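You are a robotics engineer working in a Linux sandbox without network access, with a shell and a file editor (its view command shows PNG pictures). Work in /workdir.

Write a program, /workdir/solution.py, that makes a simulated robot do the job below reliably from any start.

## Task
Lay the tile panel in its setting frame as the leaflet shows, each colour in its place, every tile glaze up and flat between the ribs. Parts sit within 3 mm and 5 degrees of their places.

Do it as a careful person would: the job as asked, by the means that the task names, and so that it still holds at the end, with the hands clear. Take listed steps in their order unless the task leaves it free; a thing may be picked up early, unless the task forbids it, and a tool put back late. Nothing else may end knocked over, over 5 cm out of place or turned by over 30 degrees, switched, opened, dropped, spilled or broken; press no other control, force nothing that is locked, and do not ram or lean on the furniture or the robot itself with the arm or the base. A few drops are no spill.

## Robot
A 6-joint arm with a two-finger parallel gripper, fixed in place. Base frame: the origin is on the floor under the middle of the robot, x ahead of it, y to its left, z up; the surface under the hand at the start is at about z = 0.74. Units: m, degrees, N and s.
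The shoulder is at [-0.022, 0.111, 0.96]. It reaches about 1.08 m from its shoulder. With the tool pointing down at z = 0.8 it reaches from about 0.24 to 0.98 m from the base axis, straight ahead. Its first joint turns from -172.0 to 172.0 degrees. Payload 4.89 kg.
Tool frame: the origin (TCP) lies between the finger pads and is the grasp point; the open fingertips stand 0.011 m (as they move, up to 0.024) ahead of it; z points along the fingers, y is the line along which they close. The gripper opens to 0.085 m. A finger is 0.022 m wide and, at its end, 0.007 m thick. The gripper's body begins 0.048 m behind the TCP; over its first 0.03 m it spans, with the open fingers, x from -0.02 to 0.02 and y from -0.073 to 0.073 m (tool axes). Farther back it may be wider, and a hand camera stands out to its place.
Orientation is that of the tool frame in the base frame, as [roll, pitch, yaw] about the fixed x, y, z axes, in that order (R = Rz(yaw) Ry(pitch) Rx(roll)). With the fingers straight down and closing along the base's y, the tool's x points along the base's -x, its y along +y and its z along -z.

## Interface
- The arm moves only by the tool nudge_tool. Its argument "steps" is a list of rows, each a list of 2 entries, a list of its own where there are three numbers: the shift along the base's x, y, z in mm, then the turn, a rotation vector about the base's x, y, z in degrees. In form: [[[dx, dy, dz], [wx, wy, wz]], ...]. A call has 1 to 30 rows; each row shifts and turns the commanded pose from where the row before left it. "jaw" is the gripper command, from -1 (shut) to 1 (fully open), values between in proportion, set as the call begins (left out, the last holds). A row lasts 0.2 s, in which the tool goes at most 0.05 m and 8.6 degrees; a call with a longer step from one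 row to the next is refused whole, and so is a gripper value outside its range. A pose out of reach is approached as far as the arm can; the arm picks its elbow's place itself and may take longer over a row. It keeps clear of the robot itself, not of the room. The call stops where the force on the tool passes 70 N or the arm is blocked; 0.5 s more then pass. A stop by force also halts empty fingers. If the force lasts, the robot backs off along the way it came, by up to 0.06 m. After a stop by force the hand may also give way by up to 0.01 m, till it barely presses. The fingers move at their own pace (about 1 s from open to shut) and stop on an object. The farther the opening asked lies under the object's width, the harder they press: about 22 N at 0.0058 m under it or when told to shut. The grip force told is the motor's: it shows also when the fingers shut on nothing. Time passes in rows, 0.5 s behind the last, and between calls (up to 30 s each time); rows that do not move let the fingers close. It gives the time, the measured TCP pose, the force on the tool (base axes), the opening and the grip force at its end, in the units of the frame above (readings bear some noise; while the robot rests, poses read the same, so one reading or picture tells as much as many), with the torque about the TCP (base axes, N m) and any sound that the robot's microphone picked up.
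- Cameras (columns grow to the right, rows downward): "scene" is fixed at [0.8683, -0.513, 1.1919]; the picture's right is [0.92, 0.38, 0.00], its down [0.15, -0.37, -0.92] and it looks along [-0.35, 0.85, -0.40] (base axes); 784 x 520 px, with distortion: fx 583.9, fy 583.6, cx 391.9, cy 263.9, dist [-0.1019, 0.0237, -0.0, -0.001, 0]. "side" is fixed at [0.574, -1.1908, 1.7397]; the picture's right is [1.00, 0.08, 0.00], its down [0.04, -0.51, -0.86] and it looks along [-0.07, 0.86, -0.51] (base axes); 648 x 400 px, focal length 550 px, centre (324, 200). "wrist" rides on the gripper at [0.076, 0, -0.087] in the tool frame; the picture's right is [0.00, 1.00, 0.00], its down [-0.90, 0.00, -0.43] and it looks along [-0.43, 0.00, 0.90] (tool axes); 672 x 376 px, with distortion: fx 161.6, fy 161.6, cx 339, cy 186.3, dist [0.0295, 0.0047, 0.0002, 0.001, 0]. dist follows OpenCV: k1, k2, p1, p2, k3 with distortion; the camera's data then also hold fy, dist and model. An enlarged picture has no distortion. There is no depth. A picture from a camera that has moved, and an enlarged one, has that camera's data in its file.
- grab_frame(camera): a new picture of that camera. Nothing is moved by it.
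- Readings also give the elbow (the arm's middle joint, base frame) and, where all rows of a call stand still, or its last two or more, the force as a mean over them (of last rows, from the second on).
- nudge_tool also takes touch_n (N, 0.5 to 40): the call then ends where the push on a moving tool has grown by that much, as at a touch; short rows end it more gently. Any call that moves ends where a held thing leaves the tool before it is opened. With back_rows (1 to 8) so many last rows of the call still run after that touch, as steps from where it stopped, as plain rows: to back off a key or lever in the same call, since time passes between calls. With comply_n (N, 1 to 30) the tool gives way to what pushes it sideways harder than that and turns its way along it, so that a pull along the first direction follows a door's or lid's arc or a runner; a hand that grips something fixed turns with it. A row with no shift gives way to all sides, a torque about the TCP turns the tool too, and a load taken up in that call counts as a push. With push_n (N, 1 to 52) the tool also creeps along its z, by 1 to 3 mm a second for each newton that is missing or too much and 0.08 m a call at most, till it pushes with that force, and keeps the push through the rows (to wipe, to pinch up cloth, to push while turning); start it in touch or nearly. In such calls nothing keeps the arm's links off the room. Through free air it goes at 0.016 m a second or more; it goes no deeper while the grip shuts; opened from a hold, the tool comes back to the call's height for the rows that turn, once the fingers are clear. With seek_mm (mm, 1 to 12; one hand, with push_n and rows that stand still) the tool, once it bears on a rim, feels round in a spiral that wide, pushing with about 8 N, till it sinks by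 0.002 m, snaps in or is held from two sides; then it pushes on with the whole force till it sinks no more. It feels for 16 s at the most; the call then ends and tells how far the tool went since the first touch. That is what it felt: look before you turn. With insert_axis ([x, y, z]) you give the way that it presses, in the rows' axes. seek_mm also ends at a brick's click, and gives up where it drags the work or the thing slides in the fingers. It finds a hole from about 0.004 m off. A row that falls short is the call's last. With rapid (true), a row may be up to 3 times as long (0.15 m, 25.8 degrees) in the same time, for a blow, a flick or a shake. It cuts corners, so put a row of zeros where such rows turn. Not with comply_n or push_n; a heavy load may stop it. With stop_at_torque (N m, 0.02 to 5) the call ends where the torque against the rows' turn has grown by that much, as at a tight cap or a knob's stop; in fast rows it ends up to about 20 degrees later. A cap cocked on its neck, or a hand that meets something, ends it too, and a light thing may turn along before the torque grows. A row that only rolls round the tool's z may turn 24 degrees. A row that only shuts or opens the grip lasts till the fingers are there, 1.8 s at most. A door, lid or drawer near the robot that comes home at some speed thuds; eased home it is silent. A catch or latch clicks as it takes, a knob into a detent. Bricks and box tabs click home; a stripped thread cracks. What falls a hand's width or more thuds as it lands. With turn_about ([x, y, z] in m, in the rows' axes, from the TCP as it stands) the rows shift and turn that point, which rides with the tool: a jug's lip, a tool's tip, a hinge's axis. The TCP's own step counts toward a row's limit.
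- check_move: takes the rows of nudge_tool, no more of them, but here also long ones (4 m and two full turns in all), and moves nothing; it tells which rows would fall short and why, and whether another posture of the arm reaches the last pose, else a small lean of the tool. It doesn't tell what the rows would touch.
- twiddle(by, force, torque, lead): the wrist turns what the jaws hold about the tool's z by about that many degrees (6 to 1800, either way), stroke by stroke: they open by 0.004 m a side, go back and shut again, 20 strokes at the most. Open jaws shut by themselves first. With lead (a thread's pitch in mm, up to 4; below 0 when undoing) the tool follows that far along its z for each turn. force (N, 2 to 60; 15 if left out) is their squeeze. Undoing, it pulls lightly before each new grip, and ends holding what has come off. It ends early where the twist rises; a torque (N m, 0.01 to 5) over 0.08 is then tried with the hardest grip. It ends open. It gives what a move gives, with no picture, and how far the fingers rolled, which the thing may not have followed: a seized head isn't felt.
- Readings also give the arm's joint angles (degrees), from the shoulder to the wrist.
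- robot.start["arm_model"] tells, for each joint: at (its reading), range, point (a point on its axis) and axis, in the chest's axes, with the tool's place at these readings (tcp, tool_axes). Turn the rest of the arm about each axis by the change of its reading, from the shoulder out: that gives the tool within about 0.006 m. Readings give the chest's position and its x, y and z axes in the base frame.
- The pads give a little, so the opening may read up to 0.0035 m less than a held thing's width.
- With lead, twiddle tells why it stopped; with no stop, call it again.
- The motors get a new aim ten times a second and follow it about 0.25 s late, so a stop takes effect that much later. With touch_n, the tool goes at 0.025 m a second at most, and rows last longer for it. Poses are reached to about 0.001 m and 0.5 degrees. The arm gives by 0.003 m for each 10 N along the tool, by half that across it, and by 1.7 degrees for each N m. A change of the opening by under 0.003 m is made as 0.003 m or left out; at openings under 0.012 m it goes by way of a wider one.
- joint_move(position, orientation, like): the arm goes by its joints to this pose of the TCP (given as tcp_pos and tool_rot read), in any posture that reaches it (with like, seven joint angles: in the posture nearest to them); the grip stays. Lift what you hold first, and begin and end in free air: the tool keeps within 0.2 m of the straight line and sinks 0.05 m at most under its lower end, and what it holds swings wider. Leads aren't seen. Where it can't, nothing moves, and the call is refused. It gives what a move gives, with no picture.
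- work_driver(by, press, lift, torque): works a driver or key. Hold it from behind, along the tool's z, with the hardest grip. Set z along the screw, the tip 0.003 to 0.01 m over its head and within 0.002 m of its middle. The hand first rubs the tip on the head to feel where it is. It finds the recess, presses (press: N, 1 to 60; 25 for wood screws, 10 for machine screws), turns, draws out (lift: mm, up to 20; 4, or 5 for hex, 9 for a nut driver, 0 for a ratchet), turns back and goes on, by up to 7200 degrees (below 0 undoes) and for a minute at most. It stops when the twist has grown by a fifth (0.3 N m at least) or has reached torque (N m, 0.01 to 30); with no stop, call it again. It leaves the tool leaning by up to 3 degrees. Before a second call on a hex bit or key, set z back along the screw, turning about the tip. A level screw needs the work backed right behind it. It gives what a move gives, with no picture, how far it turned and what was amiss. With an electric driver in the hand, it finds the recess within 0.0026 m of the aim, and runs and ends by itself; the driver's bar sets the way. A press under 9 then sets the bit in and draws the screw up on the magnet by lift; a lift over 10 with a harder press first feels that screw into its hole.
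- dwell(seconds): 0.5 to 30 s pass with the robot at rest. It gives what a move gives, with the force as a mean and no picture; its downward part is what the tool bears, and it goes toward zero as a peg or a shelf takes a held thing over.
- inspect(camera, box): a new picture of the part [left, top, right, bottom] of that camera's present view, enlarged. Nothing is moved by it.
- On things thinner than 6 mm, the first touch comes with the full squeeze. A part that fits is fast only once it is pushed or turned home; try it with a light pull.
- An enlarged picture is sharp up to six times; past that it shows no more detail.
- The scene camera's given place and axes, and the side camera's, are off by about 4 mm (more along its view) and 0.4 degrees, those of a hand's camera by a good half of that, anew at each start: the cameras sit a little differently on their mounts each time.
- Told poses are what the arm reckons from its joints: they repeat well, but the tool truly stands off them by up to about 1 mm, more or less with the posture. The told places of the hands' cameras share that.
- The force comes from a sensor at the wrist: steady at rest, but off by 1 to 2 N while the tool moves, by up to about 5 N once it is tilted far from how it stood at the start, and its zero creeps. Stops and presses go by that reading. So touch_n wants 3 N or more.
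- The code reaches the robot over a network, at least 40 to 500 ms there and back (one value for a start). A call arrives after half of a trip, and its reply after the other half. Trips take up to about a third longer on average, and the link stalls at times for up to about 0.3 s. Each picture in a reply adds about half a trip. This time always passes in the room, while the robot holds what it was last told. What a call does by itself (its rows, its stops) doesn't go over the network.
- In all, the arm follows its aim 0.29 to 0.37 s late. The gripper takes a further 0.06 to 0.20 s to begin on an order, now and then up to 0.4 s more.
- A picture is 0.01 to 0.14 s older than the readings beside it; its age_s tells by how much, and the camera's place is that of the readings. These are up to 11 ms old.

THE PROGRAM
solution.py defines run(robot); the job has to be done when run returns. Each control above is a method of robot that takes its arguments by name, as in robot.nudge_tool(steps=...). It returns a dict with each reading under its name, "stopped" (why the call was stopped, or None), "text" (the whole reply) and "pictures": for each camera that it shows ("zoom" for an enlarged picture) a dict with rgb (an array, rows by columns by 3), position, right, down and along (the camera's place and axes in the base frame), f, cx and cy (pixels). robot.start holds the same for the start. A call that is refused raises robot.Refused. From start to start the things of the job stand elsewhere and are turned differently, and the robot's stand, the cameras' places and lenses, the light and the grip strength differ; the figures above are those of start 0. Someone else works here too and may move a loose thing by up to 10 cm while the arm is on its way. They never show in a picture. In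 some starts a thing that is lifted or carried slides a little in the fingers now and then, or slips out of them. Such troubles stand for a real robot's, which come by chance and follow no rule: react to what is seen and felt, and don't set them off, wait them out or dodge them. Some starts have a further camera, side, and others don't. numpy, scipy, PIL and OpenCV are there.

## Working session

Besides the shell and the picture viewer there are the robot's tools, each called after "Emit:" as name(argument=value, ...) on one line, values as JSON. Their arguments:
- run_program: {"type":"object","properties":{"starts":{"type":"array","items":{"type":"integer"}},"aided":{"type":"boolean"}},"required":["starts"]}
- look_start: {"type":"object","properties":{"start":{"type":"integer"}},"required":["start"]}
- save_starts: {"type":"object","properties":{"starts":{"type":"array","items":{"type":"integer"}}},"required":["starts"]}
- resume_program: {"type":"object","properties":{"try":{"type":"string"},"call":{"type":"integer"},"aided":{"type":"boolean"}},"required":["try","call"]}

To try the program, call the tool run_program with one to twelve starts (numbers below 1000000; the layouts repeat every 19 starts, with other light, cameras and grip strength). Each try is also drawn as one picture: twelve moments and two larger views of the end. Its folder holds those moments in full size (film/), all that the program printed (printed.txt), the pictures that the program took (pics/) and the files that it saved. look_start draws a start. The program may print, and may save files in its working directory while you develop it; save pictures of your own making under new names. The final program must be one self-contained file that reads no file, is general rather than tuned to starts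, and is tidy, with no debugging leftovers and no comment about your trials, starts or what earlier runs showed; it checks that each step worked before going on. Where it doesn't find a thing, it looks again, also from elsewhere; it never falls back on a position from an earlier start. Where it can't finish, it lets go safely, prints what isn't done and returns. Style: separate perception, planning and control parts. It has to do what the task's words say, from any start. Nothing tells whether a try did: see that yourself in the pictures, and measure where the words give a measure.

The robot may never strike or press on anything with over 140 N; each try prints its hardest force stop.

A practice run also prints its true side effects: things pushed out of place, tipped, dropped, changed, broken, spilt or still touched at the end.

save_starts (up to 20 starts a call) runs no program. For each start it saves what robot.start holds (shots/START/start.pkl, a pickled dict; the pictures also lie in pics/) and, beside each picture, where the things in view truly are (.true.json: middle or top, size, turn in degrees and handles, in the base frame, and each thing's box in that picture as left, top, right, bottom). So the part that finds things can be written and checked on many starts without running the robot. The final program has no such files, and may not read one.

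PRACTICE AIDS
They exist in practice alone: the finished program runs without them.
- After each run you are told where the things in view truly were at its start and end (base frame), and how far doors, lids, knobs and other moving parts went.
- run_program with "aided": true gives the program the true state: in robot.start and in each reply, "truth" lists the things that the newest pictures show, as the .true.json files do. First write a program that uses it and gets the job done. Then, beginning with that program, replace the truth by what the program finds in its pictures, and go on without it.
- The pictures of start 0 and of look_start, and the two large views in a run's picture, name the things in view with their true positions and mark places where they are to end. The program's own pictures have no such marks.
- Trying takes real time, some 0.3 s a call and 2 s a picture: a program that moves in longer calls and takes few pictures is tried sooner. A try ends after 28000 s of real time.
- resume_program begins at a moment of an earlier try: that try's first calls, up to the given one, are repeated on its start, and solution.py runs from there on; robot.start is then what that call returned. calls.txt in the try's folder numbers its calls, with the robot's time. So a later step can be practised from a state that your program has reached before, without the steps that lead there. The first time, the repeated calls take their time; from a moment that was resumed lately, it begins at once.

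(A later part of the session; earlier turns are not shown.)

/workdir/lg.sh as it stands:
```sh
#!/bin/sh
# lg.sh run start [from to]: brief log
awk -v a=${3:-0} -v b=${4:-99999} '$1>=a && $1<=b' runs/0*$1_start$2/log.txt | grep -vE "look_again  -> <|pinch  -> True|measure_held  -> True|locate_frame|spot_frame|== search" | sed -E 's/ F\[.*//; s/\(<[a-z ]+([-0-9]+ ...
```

Emit:
run_program(starts=[28,29,30,33,34,35,36,37,24,32,25,22])

```text
start 28: the program ran to its end; ended at 842 s after 500 calls; force stops 0; side effects: none; picture: runs/019_start28/film.png
truly, at the start (base frame, m): green long tile middle [0.484, 0.516, 0.754], turned 45.0 degrees; grey long tile middle [0.36, 0.484, 0.754], turned 45.0 degrees; white square tile middle [0.474, 0.653, 0.754], turned 45.0 degrees; green long tile middle [0.82, 0.025, 0.754], turned 45.0 degrees; grey long tile middle [0.866, -0.022, 0.754], turned 45.0 degrees; white square tile middle [0.885, 0.238, 0.754], turned 72.0 degrees; green long tile middle [0.313, 0.531, 0.754], turned 45.0 degrees; grey square tile middle [0.987, 0.14, 0.754], turned 45.0 degrees; white long tile middle [0.266, 0.578, 0.754], turned 45.0 degrees; green long tile middle [0.726, 0.118, 0.754], turned 45.0 degrees; grey long tile middle [0.851, 0.149, 0.754], turned 45.0 degrees; white long tile middle [0.897, 0.103, 0.754], turned 45.0 degrees; grey long tile middle [0.438, 0.562, 0.754], turned 45.0 degrees; white long tile middle [0.407, 0.438, 0.754], turned 45.0 degrees; green square tile middle [0.941, 0.186, 0.754], turned 45.0 degrees; grey long tile middle [0.391, 0.609, 0.754], turned 45.0 degrees
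truly, at the end (base frame, m): green long tile middle [0.472, 0.361, 0.759], turned -45.0 degrees; grey long tile middle [0.502, 0.421, 0.759], turned 45.0 degrees; white square tile middle [0.546, 0.466, 0.759], turned 45.0 degrees; green long tile middle [0.68, 0.184, 0.759], turned 45.0 degrees; grey long tile middle [0.65, 0.243, 0.759], turned 135.0 degrees; white square tile middle [0.724, 0.287, 0.759], turned 45.0 degrees; green long tile middle [0.532, 0.361, 0.759], turned -45.0 degrees; grey square tile middle [0.754, 0.258, 0.759], turned 45.0 degrees; white long tile middle [0.68, 0.303, 0.759], turned 45.0 degrees; green long tile middle [0.65, 0.362, 0.759], turned 135.0 degrees; grey long tile middle [0.59, 0.243, 0.759], turned 135.0 degrees; white long tile middle [0.621, 0.302, 0.759], turned 45.0 degrees; grey long tile middle [0.561, 0.421, 0.759], turned 44.0 degrees; white long tile middle [0.561, 0.302, 0.759], turned 45.0 degrees; green square tile middle [0.635, 0.198, 0.759], turned 45.0 degrees; grey long tile middle [0.709, 0.243, 0.759], turned 135.0 degrees
laid 19 calls 500 clock 842.1 real 946 cpu 59

start 29: the program ran to its end; ended at 1002 s after 501 calls; force stops 0; side effects: none; picture: runs/019_start29/film.png
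truly, at the start (base frame, m): green long tile middle [0.52, 0.409, 0.754], turned 45.0 degrees; grey long tile middle [0.395, 0.378, 0.754], turned 45.0 degrees; white square tile middle [0.51, 0.547, 0.754], turned 45.0 degrees; green long tile middle [0.855, -0.081, 0.754], turned 45.0 degrees; grey long tile middle [0.902, -0.128, 0.754], turned 45.0 degrees; white square tile middle [0.931, 0.126, 0.754], turned 45.0 degrees; green long tile middle [0.349, 0.425, 0.754], turned 45.0 degrees; grey square tile middle [1.035, 0.024, 0.754], turned 91.0 degrees; white long tile middle [0.302, 0.472, 0.754], turned 45.0 degrees; green long tile middle [0.759, -0.003, 0.754], turned 72.0 degrees; grey long tile middle [0.886, 0.043, 0.754], turned 45.0 degrees; white long tile middle [0.933, -0.004, 0.754], turned 45.0 degrees; grey long tile middle [0.473, 0.456, 0.754], turned 45.0 degrees; white long tile middle [0.442, 0.332, 0.754], turned 45.0 degrees; green square tile middle [0.977, 0.08, 0.754], turned 45.0 degrees; grey long tile middle [0.426, 0.503, 0.754], turned 45.0 degrees
truly, at the end (base frame, m): green long tile middle [0.507, 0.255, 0.759], turned 135.0 degrees; grey long tile middle [0.537, 0.315, 0.759], turned 45.0 degrees; white square tile middle [0.582, 0.36, 0.759], turned 45.0 degrees; green long tile middle [0.716, 0.077, 0.759], turned 45.0 degrees; grey long tile middle [0.685, 0.137, 0.759], turned 135.0 degrees; white square tile middle [0.76, 0.181, 0.759], turned -45.0 degrees; green long tile middle [0.566, 0.255, 0.759], turned 135.0 degrees; grey square tile middle [0.79, 0.152, 0.759], turned 135.0 degrees; white long tile middle [0.715, 0.196, 0.759], turned 45.0 degrees; green long tile middle [0.685, 0.256, 0.759], turned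 135.0 degrees; grey long tile middle [0.625, 0.137, 0.759], turned 135.0 degrees; white long tile middle [0.656, 0.196, 0.759], turned 45.0 degrees; grey long tile middle [0.597, 0.315, 0.759], turned 45.0 degrees; white long tile middle [0.596, 0.196, 0.759], turned 45.0 degrees; green square tile middle [0.671, 0.092, 0.759], turned 44.0 degrees; grey long tile middle [0.745, 0.136, 0.759], turned 135.0 degrees
laid 19 calls 501 clock 1001.0 real 1051 cpu 76

start 30: the program ran to its end; ended at 986 s after 495 calls; force stops 0; side effects: none; picture: runs/019_start30/film.png
truly, at the start (base frame, m): green long tile middle [0.449, 0.48, 0.754], turned 45.0 degrees; grey long tile middle [0.325, 0.449, 0.754], turned 45.0 degrees; white square tile middle [0.448, 0.61, 0.754], turned -49.0 degrees; green long tile middle [0.784, -0.011, 0.754], turned 45.0 degrees; grey long tile middle [0.831, -0.057, 0.754], turned 45.0 degrees; white square tile middle [0.86, 0.197, 0.754], turned 45.0 degrees; green long tile middle [0.278, 0.496, 0.754], turned 45.0 degrees; grey square tile middle [0.972, 0.101, 0.754], turned -77.0 degrees; white long tile middle [0.231, 0.542, 0.754], turned 45.0 degrees; green long tile middle [0.691, 0.083, 0.754], turned 45.0 degrees; grey long tile middle [0.815, 0.114, 0.754], turned 45.0 degrees; white long tile middle [0.862, 0.067, 0.754], turned 45.0 degrees; grey long tile middle [0.393, 0.522, 0.754], turned -118.0 degrees; white long tile middle [0.371, 0.402, 0.754], turned 45.0 degrees; green square tile middle [0.906, 0.151, 0.754], turned 45.0 degrees; grey long tile middle [0.356, 0.573, 0.754], turned 45.0 degrees
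truly, at the end (base frame, m): green long tile middle [0.436, 0.326, 0.759], turned 135.0 degrees; grey long tile middle [0.466, 0.385, 0.759], turned 45.0 degrees; white square tile middle [0.511, 0.431, 0.759], turned 45.0 degrees; green long tile middle [0.645, 0.148, 0.759], turned 45.0 degrees; grey long tile middle [0.614, 0.207, 0.759], turned -45.0 degrees; white square tile middle [0.481, 0.282, 0.759], turned 46.0 degrees; green long tile middle [0.496, 0.326, 0.759], turned -45.0 degrees; grey square tile middle [0.719, 0.222, 0.759], turned -45.0 degrees; white long tile middle [0.644, 0.266, 0.759], turned 45.0 degrees; green long tile middle [0.614, 0.327, 0.759], turned 135.0 degrees; grey long tile middle [0.555, 0.207, 0.759], turned 135.0 degrees; white long tile middle [0.585, 0.267, 0.759], turned 45.0 degrees; grey long tile middle [0.525, 0.385, 0.759], turned -135.0 degrees; white long tile middle [0.526, 0.267, 0.759], turned 45.0 degrees; green square tile middle [0.6, 0.163, 0.759], turned 45.0 degrees; grey long tile middle [0.674, 0.207, 0.759], turned -45.0 degrees
laid 19 calls 495 clock 985.2 real 1105 cpu 92

start 33: the program ran to its end; ended at 938 s after 552 calls; force stops 0; side effects: none; picture: runs/019_start33/film.png
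truly, at the start (base frame, m): green long tile middle [0.484, 0.586, 0.754], turned 45.0 degrees; grey long tile middle [0.36, 0.555, 0.754], turned 45.0 degrees; white square tile middle [0.474, 0.723, 0.754], turned 45.0 degrees; green long tile middle [0.82, 0.095, 0.754], turned 45.0 degrees; grey long tile middle [0.866, 0.049, 0.754], turned 45.0 degrees; white square tile middle [0.882, 0.3, 0.754], turned 161.0 degrees; green long tile middle [0.313, 0.602, 0.754], turned 45.0 degrees; grey square tile middle [0.987, 0.211, 0.754], turned 45.0 degrees; white long tile middle [0.267, 0.648, 0.754], turned 45.0 degrees; green long tile middle [0.726, 0.189, 0.754], turned 45.0 degrees; grey long tile middle [0.851, 0.22, 0.754], turned 45.0 degrees; white long tile middle [0.902, 0.154, 0.754], turned 4.0 degrees; grey long tile middle [0.438, 0.633, 0.754], turned 45.0 degrees; white long tile middle [0.407, 0.508, 0.754], turned 45.0 degrees; green square tile middle [0.941, 0.257, 0.754], turned 45.0 degrees; grey long tile middle [0.39, 0.665, 0.754], turned -137.0 degrees
truly, at the end (base frame, m): green long tile middle [0.472, 0.433, 0.759], turned 135.0 degrees; grey long tile middle [0.502, 0.491, 0.759], turned 45.0 degrees; white square tile middle [0.546, 0.536, 0.759], turned 46.0 degrees; green long tile middle [0.65, 0.432, 0.759], turned 135.0 degrees; grey long tile middle [0.65, 0.313, 0.759], turned 135.0 degrees; white square tile middle [0.517, 0.388, 0.759], turned 135.0 degrees; green long tile middle [0.531, 0.432, 0.759], turned 135.0 degrees; grey square tile middle [0.754, 0.328, 0.759], turned 45.0 degrees; white long tile middle [0.621, 0.373, 0.759], turned 45.0 degrees; green long tile middle [0.68, 0.254, 0.759], turned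 45.0 degrees; grey long tile middle [0.591, 0.314, 0.759], turned 135.0 degrees; white long tile middle [0.68, 0.373, 0.759], turned 45.0 degrees; grey long tile middle [0.561, 0.492, 0.759], turned 45.0 degrees; white long tile middle [0.561, 0.373, 0.759], turned 45.0 degrees; green square tile middle [0.635, 0.269, 0.759], turned 45.0 degrees; grey long tile middle [0.71, 0.314, 0.759], turned 135.0 degrees
laid 19 calls 552 clock 938.2 real 1077 cpu 102

start 34: the program ran to its end; ended at 1089 s after 539 calls; force stops 0; side effects: none; picture: runs/019_start34/film.png
truly, at the start (base frame, m): green long tile middle [0.484, 0.586, 0.754], turned 45.0 degrees; grey long tile middle [0.36, 0.555, 0.754], turned 45.0 degrees; white square tile middle [0.474, 0.723, 0.754], turned 45.0 degrees; green long tile middle [0.807, 0.111, 0.754], turned 179.0 degrees; grey long tile middle [0.866, 0.049, 0.754], turned 45.0 degrees; white square tile middle [0.895, 0.303, 0.754], turned 45.0 degrees; green long tile middle [0.313, 0.602, 0.754], turned 45.0 degrees; grey square tile middle [0.987, 0.211, 0.754], turned 45.0 degrees; white long tile middle [0.266, 0.648, 0.754], turned 45.0 degrees; green long tile middle [0.726, 0.189, 0.754], turned 45.0 degrees; grey long tile middle [0.851, 0.22, 0.754], turned 45.0 degrees; white long tile middle [0.897, 0.173, 0.754], turned 45.0 degrees; grey long tile middle [0.438, 0.633, 0.754], turned 45.0 degrees; white long tile middle [0.406, 0.508, 0.754], turned 45.0 degrees; green square tile middle [0.941, 0.257, 0.754], turned 45.0 degrees; grey long tile middle [0.391, 0.68, 0.754], turned 45.0 degrees
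truly, at the end (base frame, m): green long tile middle [0.472, 0.432, 0.759], turned 135.0 degrees; grey long tile middle [0.561, 0.492, 0.759], turned 45.0 degrees; white square tile middle [0.547, 0.536, 0.759], turned 45.0 degrees; green long tile middle [0.68, 0.254, 0.759], turned -135.0 degrees; grey long tile middle [0.65, 0.313, 0.759], turned -45.0 degrees; white square tile middle [0.724, 0.358, 0.759], turned -46.0 degrees; green long tile middle [0.531, 0.432, 0.759], turned 135.0 degrees; grey square tile middle [0.755, 0.328, 0.759], turned 45.0 degrees; white long tile middle [0.68, 0.373, 0.759], turned 45.0 degrees; green long tile middle [0.65, 0.431, 0.759], turned -45.0 degrees; grey long tile middle [0.59, 0.313, 0.759], turned 135.0 degrees; white long tile middle [0.62, 0.373, 0.759], turned 45.0 degrees; grey long tile middle [0.502, 0.492, 0.759], turned 45.0 degrees; white long tile middle [0.561, 0.373, 0.759], turned 45.0 degrees; green square tile middle [0.635, 0.269, 0.759], turned 45.0 degrees; grey long tile middle [0.71, 0.314, 0.759], turned -45.0 degrees
laid 19 calls 539 clock 1088.0 real 1199 cpu 90

start 35: the program ran to its end; ended at 884 s after 468 calls; force stops 0; side effects: none; picture: runs/019_start35/film.png
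truly, at the start (base frame, m): green long tile middle [0.343, 0.516, 0.754], turned 45.0 degrees; grey long tile middle [0.218, 0.484, 0.754], turned 45.0 degrees; white square tile middle [0.333, 0.653, 0.754], turned 45.0 degrees; green long tile middle [0.678, 0.025, 0.754], turned 45.0 degrees; grey long tile middle [0.725, -0.022, 0.754], turned 45.0 degrees; white square tile middle [0.754, 0.232, 0.754], turned 45.0 degrees; green long tile middle [0.172, 0.531, 0.754], turned 45.0 degrees; grey square tile middle [0.827, 0.136, 0.754], turned -54.0 degrees; white long tile middle [0.125, 0.578, 0.754], turned 45.0 degrees; green long tile middle [0.566, 0.119, 0.754], turned 49.0 degrees; grey long tile middle [0.709, 0.149, 0.754], turned 45.0 degrees; white long tile middle [0.756, 0.103, 0.754], turned 45.0 degrees; grey long tile middle [0.296, 0.562, 0.754], turned 45.0 degrees; white long tile middle [0.265, 0.438, 0.754], turned 45.0 degrees; green square tile middle [0.8, 0.186, 0.754], turned 45.0 degrees; grey long tile middle [0.249, 0.609, 0.754], turned 45.0 degrees
truly, at the end (base frame, m): green long tile middle [0.33, 0.362, 0.759], turned 135.0 degrees; grey long tile middle [0.36, 0.421, 0.759], turned 45.0 degrees; white square tile middle [0.404, 0.466, 0.759], turned 45.0 degrees; green long tile middle [0.509, 0.361, 0.759], turned 135.0 degrees; grey long tile middle [0.508, 0.243, 0.759], turned -45.0 degrees; white square tile middle [0.583, 0.287, 0.759], turned -45.0 degrees; green long tile middle [0.39, 0.361, 0.759], turned -45.0 degrees; grey square tile middle [0.464, 0.406, 0.759], turned -45.0 degrees; white long tile middle [0.538, 0.302, 0.759], turned 44.0 degrees; green long tile middle [0.538, 0.184, 0.759], turned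 45.0 degrees; grey long tile middle [0.449, 0.243, 0.759], turned 135.0 degrees; white long tile middle [0.479, 0.302, 0.759], turned 45.0 degrees; grey long tile middle [0.42, 0.421, 0.759], turned 45.0 degrees; white long tile middle [0.419, 0.302, 0.759], turned 45.0 degrees; green square tile middle [0.494, 0.198, 0.759], turned 45.0 degrees; grey long tile middle [0.568, 0.242, 0.759], turned -45.0 degrees
laid 19 calls 468 clock 882.9 real 924 cpu 50

start 36: the program ran to its end; ended at 1030 s after 511 calls; force stops 0; side effects: none; picture: runs/019_start36/film.png
truly, at the start (base frame, m): green long tile middle [0.52, 0.48, 0.754], turned 45.0 degrees; grey long tile middle [0.395, 0.449, 0.754], turned 45.0 degrees; white square tile middle [0.51, 0.617, 0.754], turned 45.0 degrees; green long tile middle [0.855, -0.011, 0.754], turned 45.0 degrees; grey long tile middle [0.902, -0.057, 0.754], turned 45.0 degrees; white square tile middle [0.94, 0.196, 0.754], turned -48.0 degrees; green long tile middle [0.349, 0.496, 0.754], turned 45.0 degrees; grey square tile middle [1.022, 0.105, 0.754], turned 45.0 degrees; white long tile middle [0.302, 0.542, 0.754], turned 45.0 degrees; green long tile middle [0.754, 0.065, 0.754], turned -31.0 degrees; grey long tile middle [0.886, 0.114, 0.754], turned 45.0 degrees; white long tile middle [0.933, 0.067, 0.754], turned 45.0 degrees; grey long tile middle [0.473, 0.527, 0.754], turned 45.0 degrees; white long tile middle [0.442, 0.402, 0.754], turned 45.0 degrees; green square tile middle [0.977, 0.151, 0.754], turned 45.0 degrees; grey long tile middle [0.426, 0.573, 0.754], turned 45.0 degrees
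truly, at the end (base frame, m): green long tile middle [0.507, 0.326, 0.759], turned -46.0 degrees; grey long tile middle [0.537, 0.385, 0.759], turned 46.0 degrees; white square tile middle [0.582, 0.43, 0.759], turned 45.0 degrees; green long tile middle [0.685, 0.326, 0.759], turned 135.0 degrees; grey long tile middle [0.685, 0.208, 0.759], turned -45.0 degrees; white square tile middle [0.552, 0.281, 0.759], turned -45.0 degrees; green long tile middle [0.566, 0.326, 0.759], turned -45.0 degrees; grey square tile middle [0.79, 0.222, 0.759], turned 45.0 degrees; white long tile middle [0.715, 0.267, 0.759], turned 45.0 degrees; green long tile middle [0.715, 0.148, 0.759], turned 45.0 degrees; grey long tile middle [0.626, 0.207, 0.759], turned -44.0 degrees; white long tile middle [0.656, 0.267, 0.759], turned 45.0 degrees; grey long tile middle [0.596, 0.385, 0.759], turned 45.0 degrees; white long tile middle [0.596, 0.267, 0.759], turned 45.0 degrees; green square tile middle [0.671, 0.163, 0.759], turned 44.0 degrees; grey long tile middle [0.745, 0.207, 0.759], turned -45.0 degrees
laid 19 calls 511 clock 1029.2 real 1058 cpu 64

start 37: the program ran to its end; ended at 891 s after 532 calls; force stops 0; side effects: none; picture: runs/019_start37/film.png
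truly, at the start (base frame, m): green long tile middle [0.484, 0.586, 0.754], turned 45.0 degrees; grey long tile middle [0.36, 0.555, 0.754], turned 45.0 degrees; white square tile middle [0.474, 0.723, 0.754], turned 45.0 degrees; green long tile middle [0.82, 0.095, 0.754], turned 45.0 degrees; grey long tile middle [0.866, 0.049, 0.754], turned 45.0 degrees; white square tile middle [0.895, 0.303, 0.754], turned 45.0 degrees; green long tile middle [0.313, 0.602, 0.754], turned 45.0 degrees; grey square tile middle [0.987, 0.211, 0.754], turned 45.0 degrees; white long tile middle [0.267, 0.648, 0.754], turned 45.0 degrees; green long tile middle [0.725, 0.204, 0.754], turned 43.0 degrees; grey long tile middle [0.851, 0.22, 0.754], turned 45.0 degrees; white long tile middle [0.916, 0.166, 0.754], turned 118.0 degrees; grey long tile middle [0.438, 0.633, 0.754], turned 45.0 degrees; white long tile middle [0.407, 0.508, 0.754], turned 45.0 degrees; green square tile middle [0.941, 0.257, 0.754], turned 45.0 degrees; grey long tile middle [0.391, 0.68, 0.754], turned 45.0 degrees
truly, at the end (base frame, m): green long tile middle [0.472, 0.432, 0.759], turned -45.0 degrees; grey long tile middle [0.561, 0.492, 0.759], turned 45.0 degrees; white square tile middle [0.547, 0.536, 0.759], turned 45.0 degrees; green long tile middle [0.68, 0.254, 0.759], turned 45.0 degrees; grey long tile middle [0.65, 0.313, 0.759], turned 135.0 degrees; white square tile middle [0.724, 0.358, 0.759], turned -46.0 degrees; green long tile middle [0.531, 0.432, 0.759], turned 135.0 degrees; grey square tile middle [0.754, 0.328, 0.759], turned 45.0 degrees; white long tile middle [0.621, 0.373, 0.759], turned 45.0 degrees; green long tile middle [0.65, 0.433, 0.759], turned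 -45.0 degrees; grey long tile middle [0.59, 0.314, 0.759], turned 136.0 degrees; white long tile middle [0.679, 0.373, 0.759], turned 45.0 degrees; grey long tile middle [0.502, 0.491, 0.759], turned 45.0 degrees; white long tile middle [0.561, 0.373, 0.759], turned 45.0 degrees; green square tile middle [0.635, 0.269, 0.759], turned 44.0 degrees; grey long tile middle [0.709, 0.313, 0.759], turned 135.0 degrees
laid 19 calls 532 clock 890.5 real 1022 cpu 96

start 24: the program ran to its end; ended at 793 s after 479 calls; force stops 0; side effects: none; picture: runs/019_start24/film.png
truly, at the start (base frame, m): green long tile middle [0.378, 0.551, 0.754], turned 45.0 degrees; grey long tile middle [0.254, 0.52, 0.754], turned 45.0 degrees; white square tile middle [0.363, 0.677, 0.754], turned 36.0 degrees; green long tile middle [0.713, 0.06, 0.754], turned 45.0 degrees; grey long tile middle [0.76, 0.014, 0.754], turned 45.0 degrees; white square tile middle [0.789, 0.267, 0.754], turned 45.0 degrees; green long tile middle [0.207, 0.566, 0.754], turned 45.0 degrees; grey square tile middle [0.881, 0.176, 0.754], turned 45.0 degrees; white long tile middle [0.16, 0.613, 0.754], turned 45.0 degrees; green long tile middle [0.62, 0.154, 0.754], turned 45.0 degrees; grey long tile middle [0.745, 0.185, 0.754], turned 45.0 degrees; white long tile middle [0.791, 0.138, 0.754], turned 45.0 degrees; grey long tile middle [0.332, 0.598, 0.754], turned 45.0 degrees; white long tile middle [0.3, 0.473, 0.754], turned 45.0 degrees; green square tile middle [0.835, 0.221, 0.754], turned 45.0 degrees; grey long tile middle [0.285, 0.644, 0.754], turned 45.0 degrees
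truly, at the end (base frame, m): green long tile middle [0.366, 0.397, 0.759], turned -45.0 degrees; grey long tile middle [0.396, 0.456, 0.759], turned 45.0 degrees; white square tile middle [0.44, 0.501, 0.759], turned 45.0 degrees; green long tile middle [0.574, 0.218, 0.759], turned 45.0 degrees; grey long tile middle [0.544, 0.278, 0.759], turned 135.0 degrees; white square tile middle [0.619, 0.323, 0.759], turned -45.0 degrees; green long tile middle [0.425, 0.397, 0.759], turned -45.0 degrees; grey square tile middle [0.648, 0.293, 0.759], turned 45.0 degrees; white long tile middle [0.574, 0.338, 0.759], turned 45.0 degrees; green long tile middle [0.543, 0.397, 0.759], turned 135.0 degrees; grey long tile middle [0.484, 0.278, 0.759], turned -45.0 degrees; white long tile middle [0.514, 0.337, 0.759], turned 45.0 degrees; grey long tile middle [0.455, 0.456, 0.759], turned 45.0 degrees; white long tile middle [0.455, 0.337, 0.759], turned 45.0 degrees; green square tile middle [0.529, 0.234, 0.759], turned 45.0 degrees; grey long tile middle [0.604, 0.278, 0.759], turned -45.0 degrees
laid 19 calls 479 clock 793.1 real 874 cpu 49

start 32: the program ran to its end; ended at 1061 s after 537 calls; force stops 0; side effects: none; picture: runs/019_start32/film.png
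truly, at the start (base frame, m): green long tile middle [0.601, 0.562, 0.754], turned 48.0 degrees; grey long tile middle [0.466, 0.52, 0.754], turned 45.0 degrees; white square tile middle [0.58, 0.688, 0.754], turned 45.0 degrees; green long tile middle [0.926, 0.06, 0.754], turned 45.0 degrees; grey long tile middle [0.972, 0.014, 0.754], turned 45.0 degrees; white square tile middle [1.001, 0.267, 0.754], turned 45.0 degrees; green long tile middle [0.419, 0.566, 0.754], turned 45.0 degrees; grey square tile middle [1.093, 0.176, 0.754], turned 45.0 degrees; white long tile middle [0.373, 0.613, 0.754], turned 45.0 degrees; green long tile middle [0.832, 0.154, 0.754], turned 45.0 degrees; grey long tile middle [0.957, 0.185, 0.754], turned 45.0 degrees; white long tile middle [1.003, 0.138, 0.754], turned 45.0 degrees; grey long tile middle [0.544, 0.598, 0.754], turned 45.0 degrees; white long tile middle [0.513, 0.473, 0.754], turned 45.0 degrees; green square tile middle [1.046, 0.209, 0.754], turned 31.0 degrees; grey long tile middle [0.497, 0.644, 0.754], turned 45.0 degrees
truly, at the end (base frame, m): green long tile middle [0.577, 0.397, 0.759], turned 135.0 degrees; grey long tile middle [0.608, 0.457, 0.759], turned 45.0 degrees; white square tile middle [0.652, 0.501, 0.759], turned 45.0 degrees; green long tile middle [0.786, 0.219, 0.759], turned 45.0 degrees; grey long tile middle [0.755, 0.278, 0.759], turned 135.0 degrees; white square tile middle [0.83, 0.323, 0.759], turned 45.0 degrees; green long tile middle [0.636, 0.397, 0.759], turned 135.0 degrees; grey square tile middle [0.86, 0.293, 0.759], turned 45.0 degrees; white long tile middle [0.726, 0.338, 0.759], turned 45.0 degrees; green long tile middle [0.756, 0.397, 0.759], turned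 136.0 degrees; grey long tile middle [0.696, 0.278, 0.759], turned 135.0 degrees; white long tile middle [0.786, 0.337, 0.759], turned 45.0 degrees; grey long tile middle [0.667, 0.456, 0.759], turned 46.0 degrees; white long tile middle [0.667, 0.338, 0.759], turned 45.0 degrees; green square tile middle [0.741, 0.234, 0.759], turned 45.0 degrees; grey long tile middle [0.816, 0.278, 0.759], turned -45.0 degrees
laid 19 calls 537 clock 1059.9 real 1122 cpu 62

start 25: the program ran to its end; ended at 962 s after 507 calls; force stops 0; side effects: none; picture: runs/019_start25/film.png
truly, at the start (base frame, m): green long tile middle [0.52, 0.48, 0.754], turned 45.0 degrees; grey long tile middle [0.395, 0.449, 0.754], turned 45.0 degrees; white square tile middle [0.51, 0.617, 0.754], turned 45.0 degrees; green long tile middle [0.855, -0.011, 0.754], turned 45.0 degrees; grey long tile middle [0.902, -0.057, 0.754], turned 45.0 degrees; white square tile middle [0.931, 0.197, 0.754], turned 45.0 degrees; green long tile middle [0.349, 0.496, 0.754], turned 45.0 degrees; grey square tile middle [1.049, 0.105, 0.754], turned -172.0 degrees; white long tile middle [0.302, 0.542, 0.754], turned 45.0 degrees; green long tile middle [0.762, 0.083, 0.754], turned 45.0 degrees; grey long tile middle [0.886, 0.114, 0.754], turned 45.0 degrees; white long tile middle [0.933, 0.067, 0.754], turned 45.0 degrees; grey long tile middle [0.473, 0.527, 0.754], turned 45.0 degrees; white long tile middle [0.442, 0.402, 0.754], turned 45.0 degrees; green square tile middle [0.977, 0.151, 0.754], turned 45.0 degrees; grey long tile middle [0.426, 0.573, 0.754], turned 45.0 degrees
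truly, at the end (base frame, m): green long tile middle [0.507, 0.326, 0.759], turned -45.0 degrees; grey long tile middle [0.537, 0.386, 0.759], turned 45.0 degrees; white square tile middle [0.582, 0.43, 0.759], turned 45.0 degrees; green long tile middle [0.716, 0.148, 0.759], turned 45.0 degrees; grey long tile middle [0.685, 0.207, 0.759], turned 135.0 degrees; white square tile middle [0.76, 0.252, 0.759], turned -45.0 degrees; green long tile middle [0.567, 0.326, 0.759], turned -45.0 degrees; grey square tile middle [0.789, 0.222, 0.759], turned -135.0 degrees; white long tile middle [0.715, 0.267, 0.759], turned 45.0 degrees; green long tile middle [0.686, 0.326, 0.759], turned -45.0 degrees; grey long tile middle [0.626, 0.207, 0.759], turned -45.0 degrees; white long tile middle [0.656, 0.267, 0.759], turned 45.0 degrees; grey long tile middle [0.596, 0.386, 0.759], turned 45.0 degrees; white long tile middle [0.597, 0.267, 0.759], turned 45.0 degrees; green square tile middle [0.671, 0.163, 0.759], turned 45.0 degrees; grey long tile middle [0.744, 0.207, 0.759], turned -45.0 degrees
laid 19 calls 507 clock 962.0 real 1049 cpu 84

start 22: the program ran to its end; ended at 903 s after 465 calls; force stops 0; side effects: none; picture: runs/019_start22/film.png
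truly, at the start (base frame, m): green long tile middle [0.449, 0.551, 0.754], turned 45.0 degrees; grey long tile middle [0.325, 0.52, 0.754], turned 45.0 degrees; white square tile middle [0.439, 0.688, 0.754], turned 45.0 degrees; green long tile middle [0.784, 0.06, 0.754], turned 45.0 degrees; grey long tile middle [0.831, 0.013, 0.754], turned 45.0 degrees; white square tile middle [0.86, 0.267, 0.754], turned 45.0 degrees; green long tile middle [0.278, 0.566, 0.754], turned 45.0 degrees; grey square tile middle [0.952, 0.175, 0.754], turned 45.0 degrees; white long tile middle [0.231, 0.613, 0.754], turned 45.0 degrees; green long tile middle [0.707, 0.161, 0.754], turned -73.0 degrees; grey long tile middle [0.815, 0.185, 0.754], turned 45.0 degrees; white long tile middle [0.862, 0.138, 0.754], turned 45.0 degrees; grey long tile middle [0.402, 0.598, 0.754], turned 45.0 degrees; white long tile middle [0.371, 0.473, 0.754], turned 45.0 degrees; green square tile middle [0.906, 0.221, 0.754], turned 45.0 degrees; grey long tile middle [0.356, 0.644, 0.754], turned 45.0 degrees
truly, at the end (base frame, m): green long tile middle [0.437, 0.396, 0.759], turned -45.0 degrees; grey long tile middle [0.526, 0.456, 0.759], turned 45.0 degrees; white square tile middle [0.511, 0.501, 0.759], turned 45.0 degrees; green long tile middle [0.615, 0.397, 0.759], turned -45.0 degrees; grey long tile middle [0.615, 0.278, 0.759], turned 135.0 degrees; white square tile middle [0.689, 0.323, 0.759], turned -44.0 degrees; green long tile middle [0.496, 0.397, 0.759], turned -45.0 degrees; grey square tile middle [0.718, 0.293, 0.759], turned 45.0 degrees; white long tile middle [0.644, 0.337, 0.759], turned 45.0 degrees; green long tile middle [0.644, 0.219, 0.759], turned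 -135.0 degrees; grey long tile middle [0.555, 0.278, 0.759], turned 135.0 degrees; white long tile middle [0.585, 0.338, 0.759], turned 45.0 degrees; grey long tile middle [0.466, 0.456, 0.759], turned 45.0 degrees; white long tile middle [0.526, 0.338, 0.759], turned 45.0 degrees; green square tile middle [0.6, 0.234, 0.759], turned 44.0 degrees; grey long tile middle [0.674, 0.278, 0.759], turned -45.0 degrees
laid 19 calls 465 clock 902.5 real 963 cpu 49
```

```bash
cd /workdir && cat build.sh && ./build.sh && wc solution.py && head -60 solution.py && grep -n "devtail\|open(\|pickle\|truth" solution.py
```

```text
#!/bin/sh
cd /workdir; cat src/[1-9]_*.py > lib.py; cp lib.py solution.py
[ "$1" = dev ] && cat src/z_dev.txt >> solution.py
[ -n "$2" ] && cat $2 >> solution.py
python3 -m pyflakes lib.py 2>/dev/null; python3 -c "import lib"
 1668  9319 79860 solution.py
"""Lay the herringbone tile panel in its setting frame, as its leaflet shows.

The laid tiles leave no room for a finger, so each tile is held by the top of its sides,
measured in the hand, lined up just over the ribs, let in, and pressed to feel that it lies flat.

Lengths are in metres and angles in degrees. Unless said otherwise, coordinates are the panel's:
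origin on the bench under the middle of the frame, x to the right, y away from FRONT, z up.
"""
import itertools
from dataclasses import dataclass, replace

import cv2
import numpy as np
from scipy import ndimage, optimize
from scipy.spatial.transform import Rotation

# ======================================================================================
# The parts and the design
# ======================================================================================

TILE_WIDTH, TILE_LENGTH, TILE_THICK, TILE_BEVEL = 0.038, 0.080, 0.011, 0.002
SHAPES = {"long": (TILE_LENGTH, TILE_WIDTH), "square": (TILE_WIDTH, TILE_WIDTH)}

COLUMNS, ROWS, PITCH = 8, 4, 0.042
FRAME_HALF = np.array([0.175, 0.091])
FLOOR_Z, RIB_Z, RIB_WIDTH = 0.005, 0.009, 0.0023
BEAD_Z = RIB_Z - RIB_WIDTH / 2
LAID_Z = FLOOR_Z + TILE_THICK
BRACKET_ARM, BRACKET_THICK = 0.030, 0.0085
BENCH_HEIGHTS = np.arange(0.70, 0.801, 0.02)

# The leaflet's two laying steps. Each entry: colour, first column, first row, columns, rows.
LEAFLET = (
    (("white", 0, 3, 1, 1), ("grey", 0, 1, 1, 2), ("grey", 1, 2, 1, 2), ("grey", 2, 3, 1, 1),
     ("green", 0, 0, 2, 1), ("green", 1, 1, 2, 1), ("green", 2, 2, 2, 1), ("green", 3, 3, 2, 1),
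     ("white", 2, 0, 1, 1), ("white", 3, 0, 1, 2)),
    (("white", 4, 1, 1, 2), ("white", 5, 2, 1, 2), ("grey", 4, 0, 2, 1), ("grey", 5, 1, 2, 1),
     ("grey", 6, 2, 2, 1), ("green", 7, 0, 1, 2), ("white", 6, 3, 1, 1), ("green", 6, 0, 1, 1),
     ("grey", 7, 3, 1, 1)),
)

UP = np.array([0.0, 0.0, 1.0])


def spin(axis, angle):
    """Rotation matrix for a turn about the axis 'x', 'y' or 'z'."""
    c, s = np.cos(np.radians(angle)), np.sin(np.radians(angle))
    return np.array({"x": [[1, 0, 0], [0, c, -s], [0, s, c]],
                     "y": [[c, 0, s], [0, 1, 0], [-s, 0, c]],
                     "z": [[c, -s, 0], [s, c, 0], [0, 0, 1]]}[axis])


def wrap(angle, period=360.0):
    return (angle + period / 2) % period - period / 2


def unit(vectors):
    return vectors / np.linalg.norm(vectors, axis=-1, keepdims=True)
```

```bash
cd /workdir && cat an.sh; for s in 28 29 30 33 34 35 36 37 24 32 25 22; do echo "== $s"; ./an.sh 19 $s 2>&1 | head -20; done
```

```text
#!/bin/sh
# an.sh run start: anomalies only
echo "--- $2"; ./lg.sh $1 $2 | grep -vE "choose \(-?[0-9]|press -?0.000[0-6]|check_panel|calibrate" | awk '!/scan/ || $1>=36' | sed -E 's/ at \[([-0-9]+)[^,]*,([-0-9]+)[^,]*,([-0-9]+)[^ ]* ([^]]*)\]( goal.*)?/ @\1,\2,\3/; s/ G\[.*//; s/ w[0-9.]+ f[0-9]+//' | tr -s ' ' | tr '\n' '|' | sed -E 's/STOP //g; s/measure_held False @[-0-9,]+//g; s/choose \(None <[^>]*>//g; s/set_aside True/aside/g; s/\| [0-9]+ +\|/|/g'; echo
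== 28
--- 28
 36 scan (0.2600 -0.0200) -> None 19 loose| 272 SLIP @257,-38,52| 280 find_strays (< long 345.9,-46.0,15.2 y109.9 p-0.3 r-2.4>) | 288 touch @300,-30,25| 290 aside @300,-31,37| 381 touch @390,118,27| 383 aside @390,119,39|
== 29
--- 29
 36 scan (0.2600 -0.0200) -> None 19 loose| 52 touch @-147,63,37| 100 pinch False @-395,144,66| 106 find_strays (< square -316.9,138.6,5.1 y1.6 p-0.5 r1.1>) | 232 look_again None | 238 find_strays (< long 358.0,54.8,5.8 y89.6 p-0.9 r0.5>) | 385 touch @389,86,28| 387 aside @390,86,40|
== 30
--- 30
 36 scan (0.2600 -0.0200) -> None 19 loose| 60 SLIP @-146,0,53| 68 find_strays (< long -146.6,0.1,10.6 y90.0 p-0.6 r-0.5> < square -66.6,-62.6,11.7 y0.3 p2.2 r-1.3>) | 134 SLIP @-222,-38,51| 142 find_strays (< long -288.4,-46.0,4.6 y66.7 p-0.6 r0.5>) | 325 SLIP @167,-43,52| 333 find_strays (< long 220.9,-46.2,4.5 y90.3 p-0.4 r0.1>) |
== 33
--- 33
 36 scan (0.2600 -0.0200) -> None 19 loose| 136 SLIP @-225,-39,53| 144 find_strays (< long -270.0,-46.0,11.3 y113.1 p4.7 r-9.1>) | 151 touch @-284,-44,26| 153 aside @-284,-44,38| 180 SLIP @-14,24,52| 188 find_strays (< long 28.8,28.1,14.4 y157.9 p-0.2 r-2.0>) | 195 touch @225,44,25| 197 aside @225,44,37| 205 SLIP @-42,21,53| 213 find_strays (< long -42.0,20.9,10.5 y-0.3 p-0.6 r-1.3>) | 223 look_again None | 229 find_strays () | 436 touch @374,118,32| 438 aside @374,118,44|
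== 34
--- 34
 36 scan (0.2600 -0.0200) -> None 19 loose| 235 touch @-424,-55,30| 236 pinch False @-423,-55,66| 242 find_strays (< long -367.0,-81.4,5.7 y100.1 p0.0 r-1.2>) | 249 SLIP @-144,-18,52| 257 find_strays (< long -198.1,-34.1,9.3 y93.1 p5.0 r1.8>) | 264 touch @-240,-33,18| 266 aside @-240,-32,29| 290 SLIP @68,-50,53| 298 find_strays (< long 111.9,-29.6,14.7 y157.2 p0.4 r-2.7>) | 305 touch @224,-31,26| 307 aside @224,-31,38| 423 touch @375,118,27| 425 aside @375,118,39|
== 35
--- 35
 36 scan (0.2600 -0.0200) -> None 19 loose| 47 touch @-147,63,36| 146 scan (-0.2600 -0.0200) -> None 13 loose|
== 36
--- 36
 36 scan (0.2600 -0.0200) -> None 19 loose| 98 pinch False @-395,144,66| 104 find_strays () | 362 touch @330,119,27| 364 aside @330,119,39| 392 touch @389,86,28| 394 aside @389,86,40|
== 37
--- 37
 36 scan (0.2600 -0.0200) -> None 19 loose| 48 touch @-147,63,36| 65 touch @-146,0,36| 114 SLIP @-225,54,53| 121 find_strays (< long -225.0,54.9,5.4 y90.2 p0.6 r1.6>) | 146 SLIP @-218,-38,52| 154 find_strays (< long -282.7,-45.4,5.1 y115.6 p0.5 r-0.7>) | 177 SLIP @154,45,52| 185 find_strays (< long 194.3,52.6,9.1 y93.4 p-0.8 r11.6>) | 192 touch @224,60,24| 194 aside @224,60,36| 416 touch @374,119,26| 418 aside @374,119,38|
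== 24
--- 24
 36 scan (0.2600 -0.0200) -> None 19 loose|
== 32
--- 32
 36 scan (0.2600 -0.0200) -> None 19 loose| 244 touch @300,-53,27| 246 aside @300,-53,39| 343 touch @240,74,28| 345 aside @240,74,39| 374 touch @299,56,28| 376 aside @299,56,40| 386 touch @300,58,27| 388 aside @300,58,39| 416 touch @359,1,26| 418 aside @359,1,38|
== 25
--- 25
 36 scan (0.2600 -0.0200) -> None 19 loose| 130 SLIP @-249,-41,52| 138 find_strays (< long -296.5,-45.0,5.8 y68.2 p-0.0 r1.1>) | 228 SLIP @137,18,53| 236 find_strays (< long 218.3,33.6,4.2 y90.0 p-0.1 r-1.0>) | 361 touch @330,118,26| 363 aside @330,118,38| 391 touch @389,87,28| 393 aside @389,87,39|
== 22
--- 22
 36 scan (0.2600 -0.0200) -> None 19 loose|
```

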